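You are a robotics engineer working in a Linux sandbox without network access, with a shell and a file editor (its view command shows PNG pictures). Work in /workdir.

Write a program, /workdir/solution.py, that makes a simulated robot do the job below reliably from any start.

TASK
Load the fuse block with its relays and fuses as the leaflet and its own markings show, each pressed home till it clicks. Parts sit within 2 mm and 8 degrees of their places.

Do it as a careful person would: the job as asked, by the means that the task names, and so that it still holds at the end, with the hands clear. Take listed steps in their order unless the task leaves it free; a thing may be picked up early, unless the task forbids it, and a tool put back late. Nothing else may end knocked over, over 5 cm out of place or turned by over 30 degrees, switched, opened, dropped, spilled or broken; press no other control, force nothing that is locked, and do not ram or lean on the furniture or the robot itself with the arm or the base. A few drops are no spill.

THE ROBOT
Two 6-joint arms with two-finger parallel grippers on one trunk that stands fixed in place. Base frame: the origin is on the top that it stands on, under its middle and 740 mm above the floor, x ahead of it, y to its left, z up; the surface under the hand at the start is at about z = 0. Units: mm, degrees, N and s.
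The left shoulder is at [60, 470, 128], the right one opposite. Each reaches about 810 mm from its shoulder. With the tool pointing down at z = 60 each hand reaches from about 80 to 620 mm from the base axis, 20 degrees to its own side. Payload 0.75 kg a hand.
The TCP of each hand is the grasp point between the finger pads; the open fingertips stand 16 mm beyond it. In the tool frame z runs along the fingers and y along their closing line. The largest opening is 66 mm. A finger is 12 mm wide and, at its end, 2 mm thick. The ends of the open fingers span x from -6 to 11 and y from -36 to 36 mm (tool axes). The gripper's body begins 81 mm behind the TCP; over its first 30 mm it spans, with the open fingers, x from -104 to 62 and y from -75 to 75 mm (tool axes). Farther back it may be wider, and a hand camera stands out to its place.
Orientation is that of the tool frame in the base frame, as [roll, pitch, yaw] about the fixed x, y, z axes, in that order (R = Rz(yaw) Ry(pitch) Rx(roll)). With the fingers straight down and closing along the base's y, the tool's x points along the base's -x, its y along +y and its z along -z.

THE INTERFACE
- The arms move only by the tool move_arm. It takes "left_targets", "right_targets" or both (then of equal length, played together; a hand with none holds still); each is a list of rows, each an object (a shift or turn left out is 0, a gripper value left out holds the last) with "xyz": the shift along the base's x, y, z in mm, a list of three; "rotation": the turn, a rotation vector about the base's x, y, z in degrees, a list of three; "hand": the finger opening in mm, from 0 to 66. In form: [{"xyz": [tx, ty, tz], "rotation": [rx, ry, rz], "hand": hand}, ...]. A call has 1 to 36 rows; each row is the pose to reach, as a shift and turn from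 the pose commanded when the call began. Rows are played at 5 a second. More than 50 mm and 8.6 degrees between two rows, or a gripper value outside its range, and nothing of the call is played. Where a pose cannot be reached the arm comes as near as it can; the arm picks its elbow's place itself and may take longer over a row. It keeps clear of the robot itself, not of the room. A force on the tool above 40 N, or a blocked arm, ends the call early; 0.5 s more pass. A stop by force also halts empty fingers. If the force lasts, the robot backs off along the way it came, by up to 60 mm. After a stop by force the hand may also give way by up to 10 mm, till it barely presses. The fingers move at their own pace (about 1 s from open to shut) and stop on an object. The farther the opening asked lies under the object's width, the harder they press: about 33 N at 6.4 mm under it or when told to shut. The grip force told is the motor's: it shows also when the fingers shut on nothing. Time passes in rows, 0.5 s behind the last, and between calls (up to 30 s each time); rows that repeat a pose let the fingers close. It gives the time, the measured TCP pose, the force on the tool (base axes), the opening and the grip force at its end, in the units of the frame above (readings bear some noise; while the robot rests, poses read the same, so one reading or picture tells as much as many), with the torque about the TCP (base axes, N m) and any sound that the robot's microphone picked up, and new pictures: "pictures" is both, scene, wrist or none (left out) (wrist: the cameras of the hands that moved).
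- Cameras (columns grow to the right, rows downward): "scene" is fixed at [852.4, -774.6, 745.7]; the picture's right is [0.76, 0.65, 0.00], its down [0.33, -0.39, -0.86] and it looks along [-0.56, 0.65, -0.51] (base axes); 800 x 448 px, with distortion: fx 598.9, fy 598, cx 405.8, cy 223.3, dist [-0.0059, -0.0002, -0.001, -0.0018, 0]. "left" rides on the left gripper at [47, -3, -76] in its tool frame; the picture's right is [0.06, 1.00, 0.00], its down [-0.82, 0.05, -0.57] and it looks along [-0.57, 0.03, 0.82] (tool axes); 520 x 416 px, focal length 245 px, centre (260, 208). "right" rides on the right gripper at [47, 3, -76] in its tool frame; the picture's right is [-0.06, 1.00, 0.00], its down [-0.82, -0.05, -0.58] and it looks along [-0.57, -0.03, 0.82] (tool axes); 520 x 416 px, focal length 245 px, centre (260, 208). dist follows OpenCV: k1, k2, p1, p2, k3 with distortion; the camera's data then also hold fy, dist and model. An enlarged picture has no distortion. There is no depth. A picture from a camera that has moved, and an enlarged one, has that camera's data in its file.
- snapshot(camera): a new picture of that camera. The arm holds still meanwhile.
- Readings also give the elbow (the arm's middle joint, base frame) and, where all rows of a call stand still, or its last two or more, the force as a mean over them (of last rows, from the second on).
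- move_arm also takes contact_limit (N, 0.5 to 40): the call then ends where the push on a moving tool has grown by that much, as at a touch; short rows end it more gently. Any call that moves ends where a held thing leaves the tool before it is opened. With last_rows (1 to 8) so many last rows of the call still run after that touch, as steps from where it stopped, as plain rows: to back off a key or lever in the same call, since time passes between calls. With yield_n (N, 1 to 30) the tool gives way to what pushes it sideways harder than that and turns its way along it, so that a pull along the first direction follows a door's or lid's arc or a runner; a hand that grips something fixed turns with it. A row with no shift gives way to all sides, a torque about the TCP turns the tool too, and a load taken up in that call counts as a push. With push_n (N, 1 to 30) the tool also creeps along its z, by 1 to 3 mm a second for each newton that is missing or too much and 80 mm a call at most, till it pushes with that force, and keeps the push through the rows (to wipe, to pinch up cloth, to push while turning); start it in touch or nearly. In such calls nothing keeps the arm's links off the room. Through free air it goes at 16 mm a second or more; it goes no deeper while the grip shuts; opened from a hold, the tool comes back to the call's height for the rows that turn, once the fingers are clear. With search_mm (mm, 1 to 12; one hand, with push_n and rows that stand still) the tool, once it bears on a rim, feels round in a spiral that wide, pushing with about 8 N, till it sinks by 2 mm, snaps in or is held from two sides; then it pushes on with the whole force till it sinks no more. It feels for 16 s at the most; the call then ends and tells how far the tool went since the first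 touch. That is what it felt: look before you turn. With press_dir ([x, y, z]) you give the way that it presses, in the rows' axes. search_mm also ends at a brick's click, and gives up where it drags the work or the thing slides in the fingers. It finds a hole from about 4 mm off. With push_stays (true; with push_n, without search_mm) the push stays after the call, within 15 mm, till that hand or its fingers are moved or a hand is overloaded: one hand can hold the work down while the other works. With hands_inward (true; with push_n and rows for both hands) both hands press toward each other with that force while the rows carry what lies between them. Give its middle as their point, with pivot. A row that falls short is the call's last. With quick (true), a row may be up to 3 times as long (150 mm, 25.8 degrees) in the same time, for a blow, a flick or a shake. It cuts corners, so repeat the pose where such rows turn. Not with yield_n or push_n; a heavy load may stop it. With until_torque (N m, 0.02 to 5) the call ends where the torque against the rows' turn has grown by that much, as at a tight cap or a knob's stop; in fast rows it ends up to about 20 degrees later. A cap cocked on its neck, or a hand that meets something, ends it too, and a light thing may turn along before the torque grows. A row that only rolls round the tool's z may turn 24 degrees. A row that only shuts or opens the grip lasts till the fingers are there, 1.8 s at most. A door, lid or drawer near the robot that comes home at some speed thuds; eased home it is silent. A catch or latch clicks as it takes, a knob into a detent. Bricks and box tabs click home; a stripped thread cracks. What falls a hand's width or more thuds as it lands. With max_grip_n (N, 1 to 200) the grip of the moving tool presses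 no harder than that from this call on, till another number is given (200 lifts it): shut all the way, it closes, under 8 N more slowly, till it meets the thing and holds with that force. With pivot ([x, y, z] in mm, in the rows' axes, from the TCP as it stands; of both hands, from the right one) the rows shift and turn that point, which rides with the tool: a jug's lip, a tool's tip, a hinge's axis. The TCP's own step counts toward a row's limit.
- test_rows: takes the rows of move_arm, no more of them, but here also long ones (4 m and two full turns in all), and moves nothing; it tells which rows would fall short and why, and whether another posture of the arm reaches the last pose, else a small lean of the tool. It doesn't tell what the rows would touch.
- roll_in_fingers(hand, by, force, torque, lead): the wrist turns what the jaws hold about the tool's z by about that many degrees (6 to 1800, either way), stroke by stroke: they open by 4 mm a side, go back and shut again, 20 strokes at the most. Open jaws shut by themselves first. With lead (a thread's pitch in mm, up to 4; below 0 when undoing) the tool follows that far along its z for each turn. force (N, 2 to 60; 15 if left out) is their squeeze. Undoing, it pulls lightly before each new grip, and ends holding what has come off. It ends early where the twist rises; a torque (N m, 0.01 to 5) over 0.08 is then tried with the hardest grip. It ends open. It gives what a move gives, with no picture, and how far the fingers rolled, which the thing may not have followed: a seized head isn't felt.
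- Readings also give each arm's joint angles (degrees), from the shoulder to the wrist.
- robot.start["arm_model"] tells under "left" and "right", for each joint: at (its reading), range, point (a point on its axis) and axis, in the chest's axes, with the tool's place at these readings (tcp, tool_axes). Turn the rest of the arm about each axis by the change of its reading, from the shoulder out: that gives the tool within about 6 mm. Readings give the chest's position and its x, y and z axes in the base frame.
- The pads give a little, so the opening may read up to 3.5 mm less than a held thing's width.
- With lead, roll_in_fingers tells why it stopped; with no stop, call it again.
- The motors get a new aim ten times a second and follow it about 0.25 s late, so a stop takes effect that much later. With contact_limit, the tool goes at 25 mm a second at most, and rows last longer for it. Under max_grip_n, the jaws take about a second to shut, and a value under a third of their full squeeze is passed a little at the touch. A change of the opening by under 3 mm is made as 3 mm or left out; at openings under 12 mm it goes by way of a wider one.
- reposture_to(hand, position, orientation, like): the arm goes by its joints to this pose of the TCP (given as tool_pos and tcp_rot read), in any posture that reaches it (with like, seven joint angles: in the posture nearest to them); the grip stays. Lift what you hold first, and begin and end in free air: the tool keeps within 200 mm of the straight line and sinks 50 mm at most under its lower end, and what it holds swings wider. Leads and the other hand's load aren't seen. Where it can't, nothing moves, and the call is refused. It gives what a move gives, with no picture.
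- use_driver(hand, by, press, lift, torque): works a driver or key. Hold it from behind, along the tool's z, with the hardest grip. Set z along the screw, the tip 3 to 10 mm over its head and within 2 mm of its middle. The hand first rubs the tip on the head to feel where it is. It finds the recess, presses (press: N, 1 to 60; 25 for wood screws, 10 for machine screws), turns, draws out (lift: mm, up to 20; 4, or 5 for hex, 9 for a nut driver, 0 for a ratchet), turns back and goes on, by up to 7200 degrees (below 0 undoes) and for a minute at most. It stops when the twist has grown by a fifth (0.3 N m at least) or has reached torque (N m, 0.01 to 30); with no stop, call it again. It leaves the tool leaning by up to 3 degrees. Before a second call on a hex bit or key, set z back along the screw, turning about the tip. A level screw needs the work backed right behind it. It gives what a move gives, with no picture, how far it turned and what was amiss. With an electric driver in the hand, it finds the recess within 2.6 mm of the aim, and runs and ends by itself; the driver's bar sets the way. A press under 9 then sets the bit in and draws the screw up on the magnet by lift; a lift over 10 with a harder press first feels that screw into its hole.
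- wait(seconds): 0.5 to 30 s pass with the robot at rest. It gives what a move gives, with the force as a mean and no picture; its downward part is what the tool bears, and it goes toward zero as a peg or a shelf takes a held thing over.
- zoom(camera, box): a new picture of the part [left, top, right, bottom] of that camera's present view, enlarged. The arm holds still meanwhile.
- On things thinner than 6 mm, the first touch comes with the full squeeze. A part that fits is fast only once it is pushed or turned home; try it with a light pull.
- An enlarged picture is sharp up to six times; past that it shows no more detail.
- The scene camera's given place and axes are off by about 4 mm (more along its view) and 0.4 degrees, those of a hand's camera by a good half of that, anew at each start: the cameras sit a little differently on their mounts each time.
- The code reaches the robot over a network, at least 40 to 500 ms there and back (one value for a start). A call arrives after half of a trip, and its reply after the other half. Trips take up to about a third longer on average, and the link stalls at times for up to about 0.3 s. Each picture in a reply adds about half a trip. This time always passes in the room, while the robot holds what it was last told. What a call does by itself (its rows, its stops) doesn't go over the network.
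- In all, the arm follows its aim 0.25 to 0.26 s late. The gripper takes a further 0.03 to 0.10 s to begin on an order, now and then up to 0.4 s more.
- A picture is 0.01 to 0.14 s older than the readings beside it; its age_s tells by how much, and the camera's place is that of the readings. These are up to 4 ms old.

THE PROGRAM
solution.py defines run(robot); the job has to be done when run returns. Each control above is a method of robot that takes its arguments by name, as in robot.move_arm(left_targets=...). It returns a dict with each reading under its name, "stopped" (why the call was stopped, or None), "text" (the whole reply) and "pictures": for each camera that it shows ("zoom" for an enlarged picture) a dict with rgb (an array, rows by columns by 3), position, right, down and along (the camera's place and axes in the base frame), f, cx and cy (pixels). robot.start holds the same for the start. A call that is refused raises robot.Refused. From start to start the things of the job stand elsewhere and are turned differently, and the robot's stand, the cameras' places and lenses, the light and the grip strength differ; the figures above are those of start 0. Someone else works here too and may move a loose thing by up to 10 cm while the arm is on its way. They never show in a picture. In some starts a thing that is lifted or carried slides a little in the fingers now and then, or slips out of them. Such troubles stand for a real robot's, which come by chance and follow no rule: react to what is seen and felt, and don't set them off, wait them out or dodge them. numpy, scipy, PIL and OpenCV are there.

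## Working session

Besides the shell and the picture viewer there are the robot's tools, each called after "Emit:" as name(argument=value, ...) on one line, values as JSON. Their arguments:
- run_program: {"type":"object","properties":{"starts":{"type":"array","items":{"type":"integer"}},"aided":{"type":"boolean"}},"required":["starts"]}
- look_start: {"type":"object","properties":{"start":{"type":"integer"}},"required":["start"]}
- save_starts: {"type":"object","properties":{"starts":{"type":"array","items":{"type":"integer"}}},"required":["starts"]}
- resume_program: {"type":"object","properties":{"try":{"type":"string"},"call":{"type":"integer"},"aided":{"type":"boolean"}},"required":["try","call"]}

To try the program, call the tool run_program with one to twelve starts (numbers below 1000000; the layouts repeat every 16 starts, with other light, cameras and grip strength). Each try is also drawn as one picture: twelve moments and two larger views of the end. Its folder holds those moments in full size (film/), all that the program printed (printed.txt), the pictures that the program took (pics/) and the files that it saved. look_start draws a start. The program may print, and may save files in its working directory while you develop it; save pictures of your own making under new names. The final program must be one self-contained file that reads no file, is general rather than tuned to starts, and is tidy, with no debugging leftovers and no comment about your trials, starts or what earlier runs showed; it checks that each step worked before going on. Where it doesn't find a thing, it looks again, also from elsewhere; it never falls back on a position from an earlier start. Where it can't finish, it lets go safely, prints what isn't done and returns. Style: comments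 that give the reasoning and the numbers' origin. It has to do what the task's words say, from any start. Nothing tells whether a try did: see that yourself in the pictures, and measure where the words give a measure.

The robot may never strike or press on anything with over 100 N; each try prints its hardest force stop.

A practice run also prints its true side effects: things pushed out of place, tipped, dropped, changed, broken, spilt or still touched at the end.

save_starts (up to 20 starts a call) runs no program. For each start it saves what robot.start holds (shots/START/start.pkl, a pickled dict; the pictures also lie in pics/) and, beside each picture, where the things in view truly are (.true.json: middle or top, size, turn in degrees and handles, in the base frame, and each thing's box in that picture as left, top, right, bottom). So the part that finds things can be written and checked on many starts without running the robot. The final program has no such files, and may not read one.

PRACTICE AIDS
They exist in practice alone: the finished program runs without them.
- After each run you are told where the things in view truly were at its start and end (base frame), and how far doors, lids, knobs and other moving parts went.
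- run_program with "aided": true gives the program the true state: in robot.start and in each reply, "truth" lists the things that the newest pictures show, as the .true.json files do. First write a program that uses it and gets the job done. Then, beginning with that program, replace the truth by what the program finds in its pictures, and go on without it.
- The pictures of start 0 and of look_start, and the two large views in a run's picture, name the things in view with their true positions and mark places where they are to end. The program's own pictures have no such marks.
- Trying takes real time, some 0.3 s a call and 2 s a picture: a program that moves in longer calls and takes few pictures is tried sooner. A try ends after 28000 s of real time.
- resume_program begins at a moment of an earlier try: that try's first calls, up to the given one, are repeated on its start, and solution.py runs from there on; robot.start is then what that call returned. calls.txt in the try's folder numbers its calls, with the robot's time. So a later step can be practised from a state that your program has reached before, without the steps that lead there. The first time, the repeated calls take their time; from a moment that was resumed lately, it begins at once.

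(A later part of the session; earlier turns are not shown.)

```bash
cd /workdir && cat src/c_arm.py
```

```text
# ---------------------------------------------------------------------- the arms

JOINTS = [0, 1, 3, 4, 5, 6]  # the third of the seven readings is no joint
TIP = 16  # the fingertips stand so far beyond the TCP
STRETCH = 598  # wrist to shoulder: 606 is a straight elbow, where nothing can be steered
# Friction and weight stop each joint short of its aim: by about the first row when it has been
# turning back, by the second when forward.  Each move improves these figures.
LAGS = np.radians([[-.2, -2.4, -.85, -.2, -.2, -.15], [.2, 0, 0, .2, .2, .15]])
STIFFNESS = np.array([200, 220, 350, 65, 85, 70]) * 1000.  # N mm for each radian that a joint is off its aim


class Listening:
    """The robot, with an ear for a click in any of its replies."""

    def __init__(self, robot):
        self.robot, self.start, self.Refused = robot, robot.start, robot.Refused
        self.clicked = False  # since this was last cleared

    def __getattr__(self, control):
        def call(**arguments):
            reply = getattr(self.robot, control)(**arguments)
            self.clicked |= any(line.startswith('heard') and ('snap' in line or 'click' in line)
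                                for line in reply['text'].split('\n'))
            return reply
        return call


class Arm:
    """One arm, steered by its true pose, which it learns from its pictures of the block."""

    def __init__(self, robot, side):
        self.robot, self.side = robot, side
        start = robot.start
        model = start['arm_model'][side]
        chest = pose(Rot.from_matrix(np.array(start['chest axes']).T).as_matrix(), start['chest position'])
        self.zero = np.radians(model['at'])[JOINTS]
        self.limits = np.radians(model['range'])[JOINTS]
        self.points = apply(chest, np.array(model['point'])[JOINTS])
        self.axes = np.array(model['axis'])[JOINTS] @ chest[:3, :3].T
        self.axes /= np.linalg.norm(self.axes, axis=1)[:, None]
        self.home = chest @ pose(Rot.from_matrix(np.array(model['tool_axes']).T).as_matrix(), model['tcp'])
        self.wrist = apply(inv(self.home), self.points[4])
        self.block = np.eye(4)  # the block's pose in the base frame, once it is found
        self.sightings, self.weights, self.misplaced = [], None, np.zeros(6)
        self.read(start)
        self.aim = None  # the joint angles last commanded
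        self.halted = False  # whether the last call was stopped or fell short
        self.shut = False  # whether the fingers were last told to shut
        self.lags, self.sense = LAGS.copy(), np.ones(6, int)
        self.mount = inv(self.forward(self.q)[0]) @ View(start['pictures'][side]).given
        self.off_centre = []  # how far along the closing line the camera has seen held parts
        # It rests beside its own shoulder and above what stands there, a 200 mm can at the most.
        self.rest = self.inverse(shift(260, 370 * np.sign(self.points[1][1]), 260) @ turn('y', 180), self.q)

    def forward(self, q):
        """The tool's pose at these joint angles, and its Jacobian."""
        T, points, axes = inv(self.block), [], []
        for point, axis, angle in zip(self.points, self.axes, q - self.zero):
            points.append(apply(T, point))
            axes.append(T[:3, :3] @ axis)
            R = cv2.Rodrigues(axis * angle)[0]
            T = T @ pose(R, point - R @ point)
        T = T @ self.home
        return T, np.vstack([np.cross(axes, T[:3, 3] - np.array(points)).T, np.transpose(axes)])

    def inverse(self, goal, q):
        q, weight = np.array(q, float), np.array([1, 1, 1, 200, 200, 200])  # the hand is 200 long
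        for _ in range(60):
            T, J = self.forward(q)
            miss = difference(goal, T) * weight
            if abs(miss).max() < 1e-3:
                break
            J = J * weight[:, None]
            step = np.linalg.solve(J.T @ J + np.eye(6), J.T @ miss)
            q = np.clip(q + step * min(1, .3 / (abs(step).max() + 1e-12)), *self.limits.T)
        return q

    def read(self, reply):
        key = self.side + '_'
        T = pose(Rot.from_euler('xyz', reply[key + 'tcp_rot'], degrees=True).as_matrix(), reply[key + 'tool_pos'])
        self.q = self.inverse(inv(self.block) @ T, np.radians(reply[key + 'joint angles'])[JOINTS])
        self.gap = reply[key + 'finger_gap']
        self.force = self.block[:3, :3].T @ reply[key + 'ft_force']

    # The true joint angles differ from those read by fixed offsets (1 degree near the shoulder, up
    # to 5 in the wrist), by a part that changes with the posture, and by the 10 mm or so that the
    # scene camera misplaced the block.  A Gaussian process over the sightings holds all three.

    @staticmethod
    def covariance(qa, qb):
        near = np.exp(-((qa[:, None] - qb) ** 2).sum(2) / (2 * .45 ** 2))
        return np.kron(1 + .1 * near, np.diag(np.radians([1, 1, 1.3, 2.5, 2, 3]) ** 2))

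    def learn(self, camera):
        """Takes in where the camera truly is now.  The newest sighting is matched exactly."""
        earlier, spread = self.sightings[-39:], np.array([8, 8, 2, 0, 0, 0])
        for _ in range(3):  # the errors are too large for one linear step
            offset = self.offset(self.q)
            T, J = self.forward(self.q + offset)
            self.sightings = earlier + [(self.q, J, difference(camera @ inv(self.mount), T) + J @ offset + self.misplaced)]
            qs, Js, errors = map(np.array, zip(*self.sightings))
            J, S = block_diag(*Js), np.tile(np.diag(spread), (len(qs), 1))
            noise = np.diag([np.radians(.3) ** 2] * 6 * len(earlier) + [1e-9] * 6)
            weights = np.linalg.solve(J @ (self.covariance(qs, qs) + noise) @ J.T + S @ S.T, errors.ravel())
            misplaced = spread * (S.T @ weights)
            self.block = self.block @ shift(*(self.misplaced - misplaced)[:3])
            self.misplaced, self.weights = misplaced, (qs, J.T @ weights)

    def offset(self, q):
        if self.weights is None:
            return np.zeros(6)
        qs, weights = self.weights
        return self.covariance(q[None], qs) @ weights

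    def tool(self):
        return self.forward(self.q + self.offset(self.q))[0]

    def camera(self):
        return self.tool() @ self.mount

    def centred(self, T):
        """The tool pose that has T midway between the fingers: the camera sits up to 5 mm aside on its mount."""
        return T @ shift(0, -np.median(self.off_centre or [0]), 0)

    def joints(self, T, near):
        """The readings at which the tool truly has the pose T."""
        true = q = self.inverse(T, near)
        for _ in range(3):
            q = true - self.offset(q)
        return q

    def shoulder(self):
        return apply(inv(self.block), self.points[1])

    def stretch(self, T):
        return np.linalg.norm(apply(T, self.wrist) - self.shoulder())

    def within_reach(self, T):
        """T, drawn level toward the shoulder as far as the arm's length asks."""
        way = apply(T, self.wrist) - self.shoulder()
        level = np.hypot(*way[:2])
        over = max(0, level - np.sqrt(max(STRETCH ** 2 - way[2] ** 2, 0)))
        return shift(*(-way[:2] * over / level), 0) @ T

    def posture(self, T):
        """The joint angles for T with the wrist well bent and no joint near its stop; None if there are none."""
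        for roll in (0, -2, 2):
            q = self.inverse(T, np.r_[self.zero[:5], roll])
            if abs(self.forward(q)[0] - T).max() < .01 and (abs(q[:, None] - self.limits) > .1).all():
                return q if q[4] > .3 and abs(q[3]) < 1.6 else None
        return None

    def down(self, tilt):
        """Fingers down and closing along v, the camera on the shoulder's side; the tilt leans
        the hand toward the shoulder, which lengthens the reach."""
        return turn('z', 0 if self.shoulder()[0] > 0 else 180) @ turn('x', 180) @ turn('y', -tilt)

    def anchor(self):
        """Aims where the tool is.  Rows count from the last aim, which a push or a stop, of either arm,
        shifts by up to 35 mm without telling where; only reposture_to takes a pose outright."""
        T, like = self.block @ self.forward(self.q)[0], np.insert(np.degrees(self.q), 2, 0)
        self.aim = self.q.copy()
        try:
            self.read(self.robot.reposture_to(hand=self.side, position=T[:3, 3].tolist(), like=like.tolist(),
                                              orientation=Rot.from_matrix(T[:3, :3]).as_euler('xyz', degrees=True).tolist()))
        except self.robot.Refused:
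            log('  anchor refused', sys.exc_info()[1])  #D
            pass  # at the edge of its reach the robot has put its aim near the tool by itself

    def rows(self, path):
        origin = self.block @ self.forward(self.aim)[0]
        return [{'xyz': (T[:3, 3] - origin[:3, 3]).tolist(),
                 'rotation': np.degrees(to_twist(T @ inv(origin))[3:]).tolist()} for T in path]

    def play(self, aims, hand=None, **options):
        """Sends joint aims as rows, under the limits of 50 mm and 8.6 degrees; 21 rows are less than half a turn."""
        path = [self.block @ self.forward(self.aim)[0]]
        for q in aims:
            path += between(path[-1], self.block @ self.forward(q)[0], 48, 8.4)
        for first in range(1, len(path), 21):
            rows = self.rows(path[first:first + 21])
            if hand is not None:
                rows[0]['hand'], self.shut = float(hand), hand == 0
            reply = self.robot.move_arm(**{self.side + '_targets': rows}, **options)
            self.read(reply)
            remark(self, reply)  #D
            self.halted = bool(reply['stopped']) or 'out of reach' in reply['text']
            if self.halted:
                self.anchor()
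                if 'left the tool' in (reply['stopped'] or ''):
                    raise Trouble('it slipped out of the fingers')
                return
            self.aim = self.inverse(inv(self.block) @ path[first:first + 21][-1], self.q)

    def leverage(self, q):
        """The shoulder's lag grows with the level distance of the wrist, which is 470 mm for LAGS."""
        level = np.hypot(*(apply(self.forward(q)[0], self.wrist) - self.shoulder())[:2])
        return np.array([1, level / 470, 1, 1, 1, 1])

    def lead(self, q):
        return self.lags[self.sense, range(6)] * self.leverage(q)

    def move(self, *poses, step=30, **options):
        """Goes straight through the poses, step mm to a row.  Ends within 1 to 3 mm of the last."""
        aims, q, here = [], self.q, self.tool()
        for T in map(self.within_reach, poses):
            turned = np.zeros(6)  # how far each joint has gone in its present sense
            for i, on_the_way in enumerate(between(here, T, step, 6)):
                goal = self.joints(on_the_way, q)
                self.sense = np.where(abs(goal - q) > 3e-4, goal > q, self.sense)
                turned = np.where(turned * (goal - q) > 0, turned, 0) + goal - q
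                if i == 0:
                    aims.append(q + self.lead(q))  # takes up the lags first, or the path would bend
                aims.append(goal + self.lead(goal))
                q = goal
            here = T
        self.play(aims + aims[-1:], **options)
        miss = np.linalg.norm((self.tool() - here)[:3, 3])
        keep(kind='move', miss=(self.tool() - here)[:3, 3], lags=self.lags.copy(), side=self.side, step=step, halted=self.halted, goal=q, q=self.q, aim=self.aim, sense=self.sense.copy(), turned=turned, lev=self.leverage(q)[1], options=options)  #D
        if miss > 5: log('  move miss', (self.tool() - here)[:3, 3], np.degrees(q - self.q), self.sense)  #D
        if self.halted:
            return
        self.halted = miss > 14  # friction alone leaves 11 at the most
        if not self.halted:
            # More than half a degree at once comes from touching something, not from friction.
            short = np.clip(q - self.q, -.009, .009) * (abs(turned) > .003)
            self.lags[self.sense, range(6)] += .5 * short / self.leverage(q)
            self.lags = np.clip(self.lags, LAGS - .008 - .6 * abs(LAGS), LAGS + .008 + .6 * abs(LAGS))
        if miss > 8:
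            self.anchor()  # a blocked arm's aim is shifted too

    def rise(self, height):
        for extra in range(0, 50, 10):  # stretched out, the arm falls short
            if self.tool()[2, 3] > height - 6:
                return
            self.move(at_height(self.tool(), height + extra))
        raise Trouble(f'the {self.side} hand is caught')

    def aloft(self, T):
        """T, raised so that the hand is over all on the bench however the wrist is turned."""
        height = 220 + np.linalg.norm(self.wrist) - (T[2, :3] @ self.wrist)
        return self.within_reach(at_height(T, max(T[2, 3], height)))

    def swing(self, posture):
        """Rises and turns each joint evenly to these angles; a straight way could run into a joint's stop."""
        self.move(self.aloft(self.tool()))
        self.play(np.linspace(self.q, posture, int(abs(posture - self.q).max() / .1) + 2)[1:])

    def park(self):
        if abs(self.q - self.rest).max() > .1:
            self.swing(self.rest)

    def clear_of_robot(self, hand, spare):
        """Whether these points of the hand keep off the arm's own foot and the trunk, which by test_rows take
        105 and 60 mm round their axes, and pass in front of the camera's pole that stands on the trunk."""
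        hand, foot, trunk = apply(self.block, hand), self.points[1], (0, 0)
        return not ((apart(hand, foot) < 105 + spare) & (hand[:, 2] < 90)
                    | (apart(hand, trunk) < 60) & (hand[:, 2] < 50)
                    | (apart(hand, foot) > apart(trunk, foot) - 45) & (hand[:, 0] < 5 + 2 * spare)).any()

    def meets_robot(self, T):
        """Whether the arm would meet the robot's body on its way down to T, or 6 mm nearer to its foot."""
        inward = (self.shoulder() - T[:3, 3]) * [1, 1, 0]
        poses = at_height(self.tool(), 200), at_height(T, 200), T, shift(*6 * inward / np.linalg.norm(inward)) @ T
        path = [self.block @ self.forward(self.joints(self.within_reach(P), q))[0]
                for P, q in zip(poses, [self.q] + 3 * [self.posture(T)])]
        reply = self.robot.test_rows(**{self.side + '_targets': self.rows(path)})
        if 'short' in reply['text']: log('  test', reply['text'][:300].replace('\n', ' '))  #D
        return "robot's body" in reply['text']

    def fingers(self, opening, newtons=200):
        self.play([self.aim] * 3, hand=opening, max_grip_n=newtons)

    def holds(self):
        return self.shut and self.gap > 4

    def push_down(self, newtons, rows=1, **options):
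        self.play([self.aim] * rows, push_n=newtons, press_dir=[0, 0, -1], **options)
        if not self.halted:
            self.anchor()

    def press(self, T):
        """Presses down from the pose T, ever harder, till it clicks; a fit takes up to 25 N, and the robot
        stops at 40.  Each joint is aimed past its place by what it will give under that force.  Merely
        aiming lower would tilt the hand by 5 degrees and add a quarter sideways, which jams the blades."""
        q = self.joints(T, self.q)
        give = -self.forward(q + self.offset(q))[1][2] / STIFFNESS
        for newtons in (8, 14, 19, 23, 27, 30, 33):
            self.play([q + newtons * give] * 4)
            log('  press', newtons, self.force, self.tool()[:3, 3] - T[:3, 3], angle(T, self.tool()))  #D
            if self.robot.clicked or self.halted or self.force[2] > 34:
                break
        self.play([self.q] * 2)

    def look(self, point=None, radius=None):
        """A picture from the hand's camera; with a point, enlarged round it."""
        if point is None:
            return View(self.robot.snapshot(camera=self.side)['pictures'][self.side])
        box = View(self.robot.start['pictures'][self.side]).box(inv(self.camera()), point, radius)
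        return View(self.robot.zoom(camera=self.side, box=box)['pictures']['zoom'])
```

```bash
cd /workdir && cat src/e_find.py
```

```text
# ------------------------------------------------------ getting about and finding

CLEAR = 88  # all that hangs from a hand travels at this height, 15 over the seated relays
GOOD_FACE = .75  # the right word explains over 0.85 of the contrast
GOOD_OUTLINE = .62  # a lying part correlates by 0.9, one with its blades up by 0.7, other patches by under 0.6


class Scout:
    """Moves the arms over the bench and finds out where things are."""

    def __init__(self, robot):
        self.robot = robot
        self.arms = [Arm(robot, 'left'), Arm(robot, 'right')]
        self.arm = None  # the one that is at work
        self.bench = Bench(self.arms)

    def use(self, arm):
        """Only one arm works at a time, so that they cannot meet.  With None, both rest."""
        if arm is not self.arm:
            if self.arm is not None:
                self.arm.park()
            self.arm = arm
            if arm is not None:
                arm.anchor()

    def travel(self, T, hand=None):
        """Goes over everything to T, or to above it."""
        arm = self.arm
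        hanging = 38 if arm.holds() else TIP  # a held relay's blades end 38 mm under the TCP
        height = CLEAR + max(hanging, *(-(BODY @ P[2, :3]).min() for P in (arm.tool(), T)))
        arm.rise(height)
        posture = arm.posture(T)
        if posture is not None and (abs(posture - arm.q).max() > 1.75 or angle(arm.tool(), T) > 75):
            arm.swing(arm.inverse(arm.aloft(T), posture))
            arm.move(arm.aloft(T), at_height(T, max(T[2, 3], height)), hand=hand)
        else:
            here = arm.tool()
            arm.move(at_height(here, max(here[2, 3], height)), at_height(T, max(T[2, 3], height)), hand=hand)

    def overlook(self, point, distance, arms=None):
        """Brings the point into the upper third of a hand's picture, which the fingers leave free.
        Tells whether an arm gets there."""
        for arm in arms or sorted(self.arms, key=lambda arm: np.linalg.norm(arm.shoulder() - point)):
            sight = apply(arm.mount, np.array([0, -.41, .91]) * distance)
            for tilt in (*range(0, 61, 5), -10, -20, -30):
                T = shift(*point) @ arm.down(tilt) @ shift(*-sight)
                if self.bench.allows(arm, at_height(T, max(T[2, 3], CLEAR + TIP))):
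                    self.use(arm)
                    self.travel(T, hand=66)
                    return True
        return False

    # ---- the block

    def sight_block(self, camera, off_degrees):
        """The block's pose in the base frame, if this camera shows it.  Its axes may be so far off."""
        whole = View(self.robot.snapshot(camera=camera)['pictures'][camera])
        middle, eye = (250, 0), shift(*whole.given[:3, 3])  # the middle of the bench that both arms reach

        def enlarged(point, radius):
            box = whole.box(inv(whole.given), point, radius)
            return View(self.robot.zoom(camera=camera, box=box)['pictures']['zoom'])

        for guess in search_block(enlarged((*middle, DECK), 260), middle, 280):
            view = enlarged(apply(guess, DECK_MIDDLE), 130)
            T, letters = fit_deck(view, rough_deck(view, inv(view.given) @ guess), 10, off_degrees)
            log('confirm', camera, letters)  #D
            if letters >= 12:  # a wrong guess gets next to none of the 45
                block = view.given @ T
                levelling = pose(aligned(block, 2)[:3, :3] @ block[:3, :3].T)  # any slant is the camera's
                return at_height(eye @ levelling @ inv(eye) @ block, 0)
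        return None

    def lookouts(self):
        """Takes each hand to a few places high over the bench, first that of the arm nearer the scene camera."""
        eye = self.robot.start['pictures']['scene']['position']
        for arm in sorted(self.arms, key=lambda arm: apart(arm.shoulder(), eye)):
            self.use(arm)
            side = np.sign(arm.shoulder()[1])
            for x, y in ((170, 100), (300, 80), (200, -20), (330, 400)):
                arm.move(shift(x, y * side, 245) @ turn('z', 90 * side) @ turn('x', 180), hand=66)
                yield arm

    def find_block(self):
        """The block's pose in the base frame.  The scene camera tells it best, but an arm may stand in its way."""
        sightings = chain([self.sight_block('scene', 1)],
                          (self.sight_block('scene', 1) for _ in self.lookouts()),
                          (self.sight_block(arm.side, 4) for arm in self.lookouts()))
        for block in sightings:
            if block is not None:
                return block
        raise Trouble('the fuse block was not found')

    def see_block(self, rough=False):
        """Corrects the arm's idea of its pose by a picture of the deck, and tells whether it could."""
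        arm = self.arm
        view, T = arm.look(), inv(arm.camera())
        aside = [T @ shift(u, v, 0) for u in (-10, 0, 10) for v in (-10, 0, 10) if u or v]
        # Guesses, and how many letters have to agree; from a guess that lies aside, two may do so by chance.
        rounds = [([rough_deck(view, T)], 10)] if rough else [([T], 2), (aside, 3)]
        off = (15, 4) if rough else (3, .7)
        for guesses, least in rounds:
            T, letters = max((fit_deck(view, guess, *off) for guess in guesses), key=lambda fit: fit[1])
            if letters >= least:
                old = arm.tool()  #D
                arm.learn(inv(T))
                log('  deck', letters, (arm.tool() - old)[:3, 3], np.degrees(to_twist(arm.tool() @ inv(old))[3:]), least)  #D
                return True
        log('  no deck', letters)  #D
        return False

    def calibrate(self, arm):
        """Two good views of the deck, from two postures."""
        side, good = np.sign(arm.shoulder()[0]), 0
        for u, v, distance in ((50, -15, 210), (80, -15, 170), (20, -30, 200), (60, -45, 190), (90, 0, 220), (0, 0, 180)):
            good += self.overlook((side * u, v, DECK), distance, [arm]) and self.see_block(rough=True)
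            if good == 2:
                return
        raise Trouble(f'the {arm.side} camera could not read the block')

    # ---- the parts

    def survey(self, tray):
        """Reads the parts that stand in a tray, half of it to a picture."""
        if not self.overlook((*tray, 38), 190):
            return
        found = []
        for middle in np.add(tray, [(0, -55), (0, 55)]):
            found += spot_parts(self.arm.look((*middle, 38), 70), inv(self.arm.camera()), middle, (70, 75))
        for _, part, T, colour in sorted(found, key=lambda f: -f[0]):
            known = len(self.bench.loose)  #D
            self.bench.note(part, T, colour)
            if len(self.bench.loose) > known: log('stock', name(part), T[:3, 3], colour)  #D

    def measure(self, part, T, reach, slant=1.):
        """A part's pose, from a close picture of where it should be; None if it isn't there."""
        view, camera = self.arm.look(T[:3, 3], 16 + reach), self.arm.camera()
        # Its turn about the upright is open by 5 degrees, its slant by the given figure.
        spread = np.r_[8, 8, 8, np.maximum(5 * abs(T[2, :3]), slant)]
        seen, share = read_face(view, match_face(view, [inv(camera) @ T], part, reach, reach / 2), part, spread)
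        log('  part', round(share, 2), (camera @ seen)[:3, 3], np.degrees(to_twist(camera @ seen)[3:]))  #D
        keep(kind='face', part=name(part), view=view, seen=seen, camera=camera, share=share, guess=T)  #D
        return camera @ seen if share > GOOD_FACE else None

    def look_for_strays(self, *where):
        """A picture in which the parts that are accounted for have lost their colours, and its T."""
        view, T = self.arm.look(*where), inv(self.arm.camera())
        view.raw = view.rgb  #D
        for part, P in self.bench.parts():
            view.paint_out(T, corners(part.kind, P, 3))
        return view, T

    def scan(self, part, middle):
        """Points near middle at which the part may lie, by its colour, as (score, point)."""
        if not self.overlook(middle, 240):
            return []
        view, T = self.look_for_strays()
        keep(kind='scan', part=name(part), view=view, camera=self.arm.camera(), middle=middle, parts=[(name(p), P) for p, P in self.bench.parts()])  #D
        # Its middle is about 10 mm over what it lies on: the bench, a tray or the deck.
        spots = [spot for z in (10, 30, 50)
                 for spot in spot_colour(view, T, part.kind, self.bench.colours[part], (*middle[:2], z))]
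        return [(score, p) for score, p in spots if abs(self.bench.floor(p, -4) + 10 - p[2]) < 12]

    def outline(self, part, point):
        """How well a patch near the point has the part's colour and outline, and a pose that fits it."""
        if not self.overlook(point, 170):
            return 0, None
        view, T = self.look_for_strays(point, 50)
        for _ in range(2):  # what it lies on is known only once its place is
            score, P = match_outline(view, T, part.kind, self.bench.colours[part], (*point[:2], self.bench.floor(point)))
            point = middle_of(part.kind, P)
        log('  outline', round(score, 2), point, np.degrees(to_twist(P)[3:]))  #D
        keep(kind='outline', part=name(part), view=view, camera=self.arm.camera(), P=P, score=score, colour=self.bench.colours[part])  #D
        # Trays, pockets and cable are as white, grey or black as some relays.
        dull = np.ptp(COLOURS[part.colour]) < 35
        return 0 if dull and self.bench.floor(point) > 10 else score, P

    def read_at(self, part, point, reach, expected):
        """The part's pose if its lettering shows within reach of the point.  Tried are the expected poses, the
        level ones, and leaning ones that face the camera within 30 degrees, as they do from one side or other."""
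        view, camera = self.arm.look(point, reach + 22), self.arm.camera()
        frontal = pose(Rot.align_vectors([camera[:3, 3] - point], [(0, 0, 1)])[0].as_matrix())
        leans = [frontal] + [frontal @ turn('z', side) @ turn('x', 30) for side in range(0, 360, 60)]
        turns = [R for yaw in (turn('z', yaw) for yaw in range(0, 360, 8))
                 for R in (yaw, *(yaw @ side for side in ON_ITS_SIDES), *(leaning @ yaw for leaning in leans))]
        poses = [inv(camera) @ T for T in expected + [shift(*point) @ R @ shift(0, 0, part.kind.body / 2) for R in turns]]
        matches = match_face(view, [T for T in poses if facing(T) > .25], part, reach, 5 + reach / 3)
        # The same word, or one much like it, also stands on the deck and on other parts.
        words = np.array([(u, v, DECK, 6) for _, u, v in LABELS]
                         + [(*apply(P, (0, other.lift, 0)), 14) for other, P in self.bench.parts()])
        pixels, radii = view.project(inv(camera), words[:, :3]), words[:, 3]
        matches = [(score, T) for score, T in matches
                   if (apart(pixels, view.project(T, (0, part.lift, 0))) > radii * view.f / T[2, 3]).all()]
        seen, share = read_face(view, matches, part, (10, 10, 10, 8, 8, 8))
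        log('  read at', point, round(share, 2), (camera @ seen)[:3, 3], np.degrees(to_twist(camera @ seen)[3:]))  #D
        keep(kind='orbit', part=name(part), view=view, seen=seen, camera=camera, share=share, point=point)  #D
        return camera @ seen if share > .82 else None

    def viewpoints(self, point):
        """Takes a camera to six sides of the point in turn, as far as the arms reach."""
        unseen = list(range(0, 360, 60))
        for arm in sorted(self.arms, key=lambda arm: arm is not self.arm):
            views = []
            for yaw in unseen:
                # From 90 mm aside the point shows between the open fingers.
                T = at_height(shift(*point) @ turn('z', yaw) @ shift(90, 0, 0) @ turn('x', 180), CLEAR + TIP)
                if self.bench.allows(arm, T) and self.bench.room(T, finger_points(66), 10) > 10:
                    views.append((arm.posture(T)[5], yaw, T))
            for _, yaw, T in sorted(views, key=lambda v: v[0]):
                self.use(arm)
                self.travel(T, hand=66)
                unseen.remove(yaw)
                if apart(point, DECK_MIDDLE) < 200:
                    self.see_block(rough=True)
                yield arm.camera()[:3, 3]

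    def walk_round(self, part, point, reach):
        """The part's pose if it can be read near the point from any side."""
        sightings = []
        for eye in self.viewpoints(point):
            found = self.read_at(part, point, reach, sightings)
            if found is not None:
                # One picture leaves open which way a leaning top is tipped; a second from elsewhere tells.
                both = [self.bench.rested(part.kind, settled(P), eye) for P in (found, twin(found, eye))]
                sure = [P for P in both if any(angle(P, other) < 15 for other in sightings)]
                sightings = sorted(sure or sightings + both, key=lambda P: not level(P))
                if sure:
                    break
        return sightings[0] if sightings else None

    def examine(self, socket, point, reach):
        """Notes the pose of the socket's part if it is near the point."""
        part = socket.part
        score, shape = self.outline(part, point)
        if score > GOOD_OUTLINE:
            point = middle_of(part.kind, shape)
        found = self.walk_round(part, point, reach)
        if found is not None:
            # With the wrist rolled round, the camera is up to 10 mm off; the view from above is truer.
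            better = (point - middle_of(part.kind, found)) * (score > .8)
            self.bench.loose[socket] = shift(*better[:2], 0) @ found if np.hypot(*better[:2]) < 16 else found
            log('  FOUND', better[:2], self.bench.loose[socket][:3, 3], np.degrees(to_twist(found)[3:]))  #D
        elif score > GOOD_OUTLINE:
            self.bench.loose[socket] = shape
            self.bench.unread.add(socket)

    def check_lean(self, socket):
        """A part that fell back into its pocket may lean there by 20 degrees, yet pass for upright from above."""
        upright = self.bench.loose.pop(socket)
        found = self.walk_round(socket.part, middle_of(socket.part.kind, upright), 14)
        if found is None or angle(found, upright) > 45:
            found = upright
        log('  lean', to_twist(inv(upright) @ found) * [1, 1, 1, 57, 57, 57])  #D
        self.bench.loose[socket] = shift(*(upright - found)[:2, 3], 0) @ found

    def search_by_colour(self, socket, middles):
        """Follows up the six likeliest patches that show round these points."""
        tried = []
        for _, point in sorted((spot for p in middles for spot in self.scan(socket.part, p)), key=lambda s: -s[0]):
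            if socket not in self.bench.loose and len(tried) < 6 and all(apart(point, p) > 20 for p in tried):
                log('  spot', _, point)  #D
                tried.append(point)
                self.examine(socket, point, 14)

    def search(self, socket, hint):
        """Finds the socket's part: in a tray, round the hint where it was lost, then all over the bench."""
        bench = self.bench
        log('SEARCH', name(socket.part), hint)  #D
        bench.unread.discard(socket)
        for tray in TRAYS:
            if socket not in bench.loose and (hint is None or apart(hint, tray) < 160):
                self.survey(tray)
        if socket in bench.loose:
            return self.check_lean(socket)
        # On a tray a white part shows by its lettering alone, and so does a black one on the block.
        if socket not in bench.loose and hint is not None and bench.floor(hint, 15) > 0:
            self.examine(socket, np.r_[hint[:2], min(bench.floor(hint, 15), CUBE.mouth) + 12], 32)
        # A picture covers 110 mm along u and 400 along v, and a part may bounce by 160.
        if socket not in bench.loose and hint is not None:
            self.search_by_colour(socket, np.r_[hint[:2], 10] + [(-110, 0, 0), (0, 50, 0), (0, -50, 0), (110, 0, 0)])
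        if socket not in bench.loose:
            self.search_by_colour(socket, [(u, v, 10) for v in (0, -200) for u in range(-440, 441, 110)])
        if socket not in bench.loose:
            raise Trouble('it was not found')
```

```bash
cd /workdir && cat src/a_model.py; cat tmp/x_low.py; cat tmp/x_res.py; cat tmp/x_cubes.py
```

```text
"""Load the fuse block: cube relays, micro relays, maxi fuses, cartridge fuses.

The arms read their pose several millimetres and degrees wrong, so all that
matters is measured in the hand's own camera: the block by the lettering on its
deck, a part by the lettering on its top.

Lengths are in mm.  Poses are 4x4 matrices in the block's frame: the origin is
on the bench under the block's middle, u runs along the lettering, v up the
lettering and z up.  A part's frame lies in the middle of its top face.
"""
from collections import namedtuple
from functools import lru_cache
from itertools import chain

import cv2
import numpy as np
from scipy.linalg import block_diag
from scipy.spatial.transform import Rotation as Rot

# ------------------------------------------------------------------ the product
# The sizes in this section were measured on the block and its parts.

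# size: along u, v and z, blades included.  body: its height without them.  stored, seated:
# the height of the top in a tray and when home.  mouth: the height of the socket's opening.
# push: the newtons with which it is started there; a relay's long blades jam under more.
Kind = namedtuple('Kind', 'name size body stored seated mouth push')
CUBE = Kind('cube relay', (28, 28, 37), 26, 40.2, 73.3, 46, 11)
MICRO = Kind('micro relay', (23, 15.5, 37), 26, 40.2, 73.3, 46, 11)
MAXI = Kind('maxi fuse', (29, 9, 33), 21, 36.1, 69.3, 46, 20)
CARTRIDGE = Kind('cartridge fuse', (14, 12, 27), 27, 37.1, 61.3, 42, 20)
STEPS = (CUBE, MICRO, MAXI, CARTRIDGE)  # the leaflet's steps 2 to 5

# ink: 1 for light lettering, -1 for dark.  scale: the lettering's size along u
# and v against the same word on the deck.  lift: how far up v it is centred.
Part = namedtuple('Part', 'kind text colour ink scale lift')
PARTS = (
    Part(CUBE, 'FAN', 'black', 1, (1.061, 1.070), 3.5),
    Part(CUBE, 'PUMP', 'grey', -1, (.829, .815), 3.5),
    Part(CUBE, 'MAIN', 'blue', 1, (.831, .837), 3.5),
    Part(CUBE, 'START', 'brown', 1, (.825, .835), 3.5),
    Part(MICRO, 'HORN', 'white', -1, (.666, .649), .3),
    Part(MICRO, 'FOG', 'green', 1, (.792, .786), .3),
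    Part(MICRO, 'WIPE', 'black', 1, (.665, .667), .3),
    Part(MAXI, '20', 'yellow', -1, (.826, .825), 0),
    Part(MAXI, '40', 'orange', -1, (.827, .821), 0),
    Part(MAXI, '50', 'red', 1, (.838, .831), 0),
    Part(MAXI, '60', 'blue', 1, (.840, .819), 0),
    Part(CARTRIDGE, '20', 'blue', 1, (.972, .967), 0),
    Part(CARTRIDGE, '30', 'pink', -1, (.961, .960), 0),
    Part(CARTRIDGE, '40', 'green', 1, (.973, .967), 0),
    Part(CARTRIDGE, '50', 'red', 1, (.973, .964), 0),
    Part(CARTRIDGE, '60', 'yellow', -1, (.978, .955), 0),
)
COLOURS = {  # as the hands' cameras see them in middling light
    'black': (37, 35, 32), 'grey': (88, 82, 78), 'white': (144, 128, 112), 'brown': (72, 47, 33),
    'red': (129, 34, 27), 'orange': (159, 72, 23), 'yellow': (150, 113, 17), 'green': (44, 89, 45),
    'blue': (41, 65, 115), 'pink': (156, 80, 95),
}

# Each socket takes the part that bears the word printed beside it on the deck.
Socket = namedtuple('Socket', 'part u v label_v')
DECK = 34.0
SOCKETS = tuple(
    Socket(next(p for p in PARTS if (p.kind, p.text) == (kind, text)), first + pitch * i, v, label_v)
    for kind, words, first, pitch, v, label_v in (
        (CUBE, 'FAN PUMP MAIN START', -93, 62, 50, 27.1),
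        (MICRO, 'HORN FOG WIPE', -96, 48, -1, -17.65),
        (MAXI, '50 40', 50, 48, -1, -14.4),
        (MAXI, '60 20', 50, 48, -49, -62.4),
        (CARTRIDGE, '30 40 20 50 60 30', -104, 24, -49, -63.87))
    for i, text in enumerate(words.split()))
LABELS = tuple((s.part.text, s.u, s.label_v) for s in SOCKETS)

TRAYS, TRAY_TOP = ((-250, -5), (250, -5)), 18.5  # bolted down off the block's two ends
FIXTURES = (  # boxes that the hands keep out of: u, v, half length, half width, top
    (0, -4, 156, 85, 7), *((u, v, 7, 7, 14) for u in (-143, 143) for v in (-76, 68)),  # the block's plate and bolts
    (0, 0, 128, 78, DECK), (105, 95, 55, 20, 26), (-137, 15, 10, 6, 28),  # its body, cable and stud
    *((s.u, s.v, s.part.kind.size[0] / 2 + 3, s.part.kind.size[1] / 2 + 3, s.part.kind.mouth) for s in SOCKETS),
    *((u, v, *box) for u, v in TRAYS for box in ((53, 100, TRAY_TOP), (68, 9, 5))),  # the trays and their tabs
)
LEAFLET = 122  # it stands behind the block and its cable, from this v on, and leans back by 1 in 2

# The typeface as strokes (points x,y; capitals are 20 high, strokes 4 wide).
GLYPHS = {
    'A': '1.5,1.5 9,19 16.5,1.5; 5,6.5 13,6.5',
    'E': '14,18 2.5,18 2,2 15,2; 2,10 13.5,10',
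    'F': '2,1.5 2,18 12.5,18; 2,9 12.5,9',
    'G': '16.5,15.5 13,18 8,18 3.5,16 2,10.5 3.5,4 7.5,1.5 13,2 17.5,3.5 17.5,9 12,9',
    'H': '2.5,1.5 2.5,18; 14.5,1.5 14.5,18; 1.5,10 15.5,10',
    'I': '2,1.5 2,18',
    'M': '1.5,1.5 3,18.5 10,2 17,18.5 18.5,1.5',
    'N': '2,1.5 2.5,18.5 15,1 15,18',
    'O': '8.5,18 4,16 2,10 4,3.5 9.5,1.5 16,3.5 18,10 16,16 11,18 8.5,18',
    'P': '2,1.5 2,18 10.5,18 14,16 14,11.5 11,9 1.5,8.5',
    'R': '2,1.5 2,18 11,18 14.5,16 15,12 11.5,9 2,9; 10,9 15,1.5',
    'S': '14.5,16 11,18 6,18 3,16 3.5,11.5 15,8 15.5,4 13,1.5 6,0.5 2,3.5',
    'T': '2,18 15,18; 8.5,18 8.5,1.5',
    'U': '2,18 2,5 4.5,2.5 9,1.5 13,2.5 15,5.5 15,18',
    'W': '2.5,18 7.5,1 13.5,18.5 19.5,1 24.5,18',
    '0': '5,18 3,16 2,8.5 3.5,3 7,1.5 10.5,3 12,9 11,16 9,18 5,18',
    '2': '2.5,16 5.5,18 9.5,18 11.5,15.5 11,12 3,4.5 1.5,2 12.5,2',
    '3': '2,16 6,18.5 11,17 11.5,13 6.5,10 12,7.5 11.5,2.5 5,1.5 1.5,4.5',
    '4': '11.5,1.5 11,18.5 1.5,6 14.5,5.5',
    '5': '11,18 3,18 2.5,10 8.5,11.5 12.5,9 11.5,3 6,1.5 2,4',
    '6': '11,17 6.5,18.5 3.5,16.5 2,10 3.5,3 8,1.5 12,3.5 12,9.5 8.5,11.5 2.5,10',
}
# A word on the deck: its height, and where each letter begins, from its middle.
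WORDS = {
    'FAN': (7.40, (-9.99, -4.27, 3.62)),
    'PUMP': (6.58, (-12.92, -6.77, .01, 7.79)),
    'MAIN': (7.43, (-12.94, -4.35, 3.51, 6.33)),
    'START': (5.70, (-13.34, -7.97, -3.20, 2.91, 8.42)),
    'HORN': (6.72, (-13.15, -6.77, .75, 7.26)),
    'FOG': (7.50, (-10.67, -4.70, 3.45)),
    'WIPE': (7.54, (-13.71, -2.89, -.06, 6.87)),
    '40': (7.48, (-6.02, .15)),
    **{text: (7.48, (-5.62, .15)) for text in ('20', '30', '50', '60')},
}


class Trouble(Exception):
    """A step did not work out; the text says which."""


def name(part):
    return f'{part.colour} {part.kind.name} {part.text}'


# ------------------------------------------------------------------------ poses

def pose(rotation=np.eye(3), position=(0, 0, 0)):
    T = np.eye(4)
    T[:3, :3], T[:3, 3] = rotation, position
    return T


def shift(*position):
    return pose(position=position)


def turn(axis, degrees):
    return pose(Rot.from_euler(axis, degrees, degrees=True).as_matrix())


def inv(T):
    return pose(T[:3, :3].T, -T[:3, :3].T @ T[:3, 3])


def apply(T, points):
    return np.asarray(points, float) @ T[:3, :3].T + T[:3, 3]


def from_twist(x):
    """The pose for a shift x[:3] and a rotation vector x[3:] (radians)."""
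    return pose(cv2.Rodrigues(np.array(x[3:], float))[0], x[:3])


def to_twist(T):
    return np.r_[T[:3, 3], Rot.from_matrix(T[:3, :3]).as_rotvec()]


def difference(B, A):
    """The shift and the rotation vector that lead from A to B."""
    return np.r_[B[:3, 3] - A[:3, 3], to_twist(B @ inv(A))[3:]]


def between(A, B, mm, degrees):
    """Poses on the straight way from A to B, at most so far apart; B is the last."""
    way, spin = difference(B, A).reshape(2, 3)
    n = int(max(np.linalg.norm(way) / mm, np.degrees(np.linalg.norm(spin)) / degrees)) + 1
    return [pose(cv2.Rodrigues(spin * i / n)[0] @ A[:3, :3], A[:3, 3] + way * i / n) for i in range(1, n + 1)]


def angle(A, B):
    """The turn from one pose to the other, in degrees."""
    return np.degrees(np.arccos(np.clip((np.trace(A[:3, :3].T @ B[:3, :3]) - 1) / 2, -1, 1)))


def apart(a, b):
    """The level distance between points."""
    return np.linalg.norm(np.asarray(a)[..., :2] - np.asarray(b)[..., :2], axis=-1)


def at_height(T, z):
    return shift(0, 0, z - T[2, 3]) @ T


def aligned(T, row):
    """T, turned the least so that one of its axes lies along the frame's axis of that number."""
    nearest = np.argmax(abs(T[row, :3]))
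    spin = Rot.align_vectors([np.eye(3)[row] * np.sign(T[row, nearest])], [T[:3, nearest]])[0]
    return pose(spin.as_matrix() @ T[:3, :3], T[:3, 3])


def level(T):
    return angle(T, aligned(T, 2)) < 7


def settled(T):
    """A part's measured pose, made level unless it clearly leans."""
    return aligned(T, 2) if level(T) else T


def standing(T):
    return T[2, 2] > .9


def seat(socket):
    return shift(socket.u, socket.v, socket.part.kind.seated)


def in_socket(socket, T):
    """Whether a part with this pose has been started in the socket, the right way round."""
    kind, miss = socket.part.kind, (T - seat(socket))[:3, 3]
    return np.hypot(*miss[:2]) < 4 and angle(T, seat(socket)) < 15 and T[2, 3] < kind.mouth + kind.size[2]


def corners(kind, T, margin=0):
    u, v = np.array(kind.size[:2]) / 2 + margin
    return apply(T, [(a, b, c) for a in (-u, u) for b in (-v, v) for c in (margin, -kind.body)])


def middle_of(kind, T):
    return apply(T, (0, 0, -kind.body / 2))


def twin(T, eye):
    """The other pose in which a part's top looks the same from there: tipped the opposite way."""
    sight = (T[:3, 3] - eye) / np.linalg.norm(T[:3, 3] - eye)
    return pose((np.eye(3) - 2 * np.outer(sight, sight)) @ T[:3, :3] * [1, 1, -1], T[:3, 3])


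def above(T, height):
    """A tool pose, raised within the plane that lies midway between the fingers."""
    up = np.eye(3)[2] - T[2, 1] * T[:3, 1]
    return shift(*height * up / up[2]) @ T


ON_ITS_SIDES = (turn('x', 90), turn('x', -90), turn('y', 90), turn('y', -90))




class Job(Job):
    N = 10
    def pick(self, part, source, transfer):
        super().pick(part, source, transfer)
        if part in self.todrop and transfer.goal is not None:
            self.todrop.remove(part); rng = self.rng; arm = self.arm
            back = arm.tool(); mode = 'A'; a = rng.uniform(0, 6.3); off = np.array([np.cos(a), np.sin(a), 0])
            if mode == 'A': T = shift(*off * rng.uniform(2.5, 6)) @ shift(0, 0, rng.uniform(-8, 12)) @ back
            else:
                f = rng.uniform(0, 1) if mode == 'B' else 1
                T = at_height(shift(*f * (transfer.goal - source)[:3, 3]) @ back, 126)
                self.travel(T)
                if mode == 'C':
                    self.see_block()
                    T = shift(*off * rng.uniform(0, 4)) @ shift(0, 0, part.kind.mouth + part.kind.size[2] - part.kind.seated + rng.uniform(6, 25)) @ transfer.goal @ inv(self.hold)
            self.hold = None
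            arm.move(T, step=12); arm.fingers(arm.gap + 12); arm.move(at_height(arm.tool(), 126)); arm.fingers(0)
            r = self.robot.move_arm(**{arm.side + '_targets': [{}]}, pictures='both')
            for t in r['truth'] if isinstance(r['truth'], list) else r['truth'].get('things', []):
                if t['name'].startswith(part.colour) and part.kind.name.split()[0] in t['name']:
                    log('DROPPED', mode, name(part), T[:2, 3], apply(inv(arm.block), t.get('centre', t.get('top'))), [v for k, v in t.items() if k not in ('centre', 'name', 'box', 'size')])
                    break
            else: log('DROPPED', mode, name(part), T[:2, 3])
            raise Trouble('it slipped out of the fingers')

    def load(self, sockets):
        if not hasattr(self, 'rng'):
            self.rng = np.random.default_rng(int(abs(self.robot.start['left_tool_pos'][0]) * 10))
            self.chosen = list({s.part.colour: s for s in [SOCKETS[i] for i in self.rng.permutation(16)[:self.N]]}.values())
            self.todrop = [s.part for s in self.chosen]
        super().load(sockets)
        if len(sockets) == 17:
            print('OUTCOME', [(name(s.part), s in self.bench.done) for s in SOCKETS if s not in self.bench.done])


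_run = run
def run(robot):
    global print
    import builtins
    print = lambda *a: builtins.print(*a) if str(a[0]).startswith('OUTCOME') else None
    _run(robot)

_run2 = run
def run(robot):
    pics = {c: robot.snapshot(camera=c) for c in ('left', 'right', 'scene')}
    robot.start.update({k: v for k, v in robot.wait(seconds=.5).items() if k != 'pictures'})
    robot.start['pictures'] = {c: r['pictures'][c] for c, r in pics.items()}
    _run2(robot)

STEPS = (CUBE,)
_load = Job.load
Job.load = lambda self, sockets: None if len(sockets) == 17 else _load(self, sockets)
_run = run
def run(robot):
    global print
    import builtins
    print = lambda *a: None if str(a[0]).startswith('Not done') and 'cube' not in a[0] else builtins.print(*a)
    _run(robot)
```

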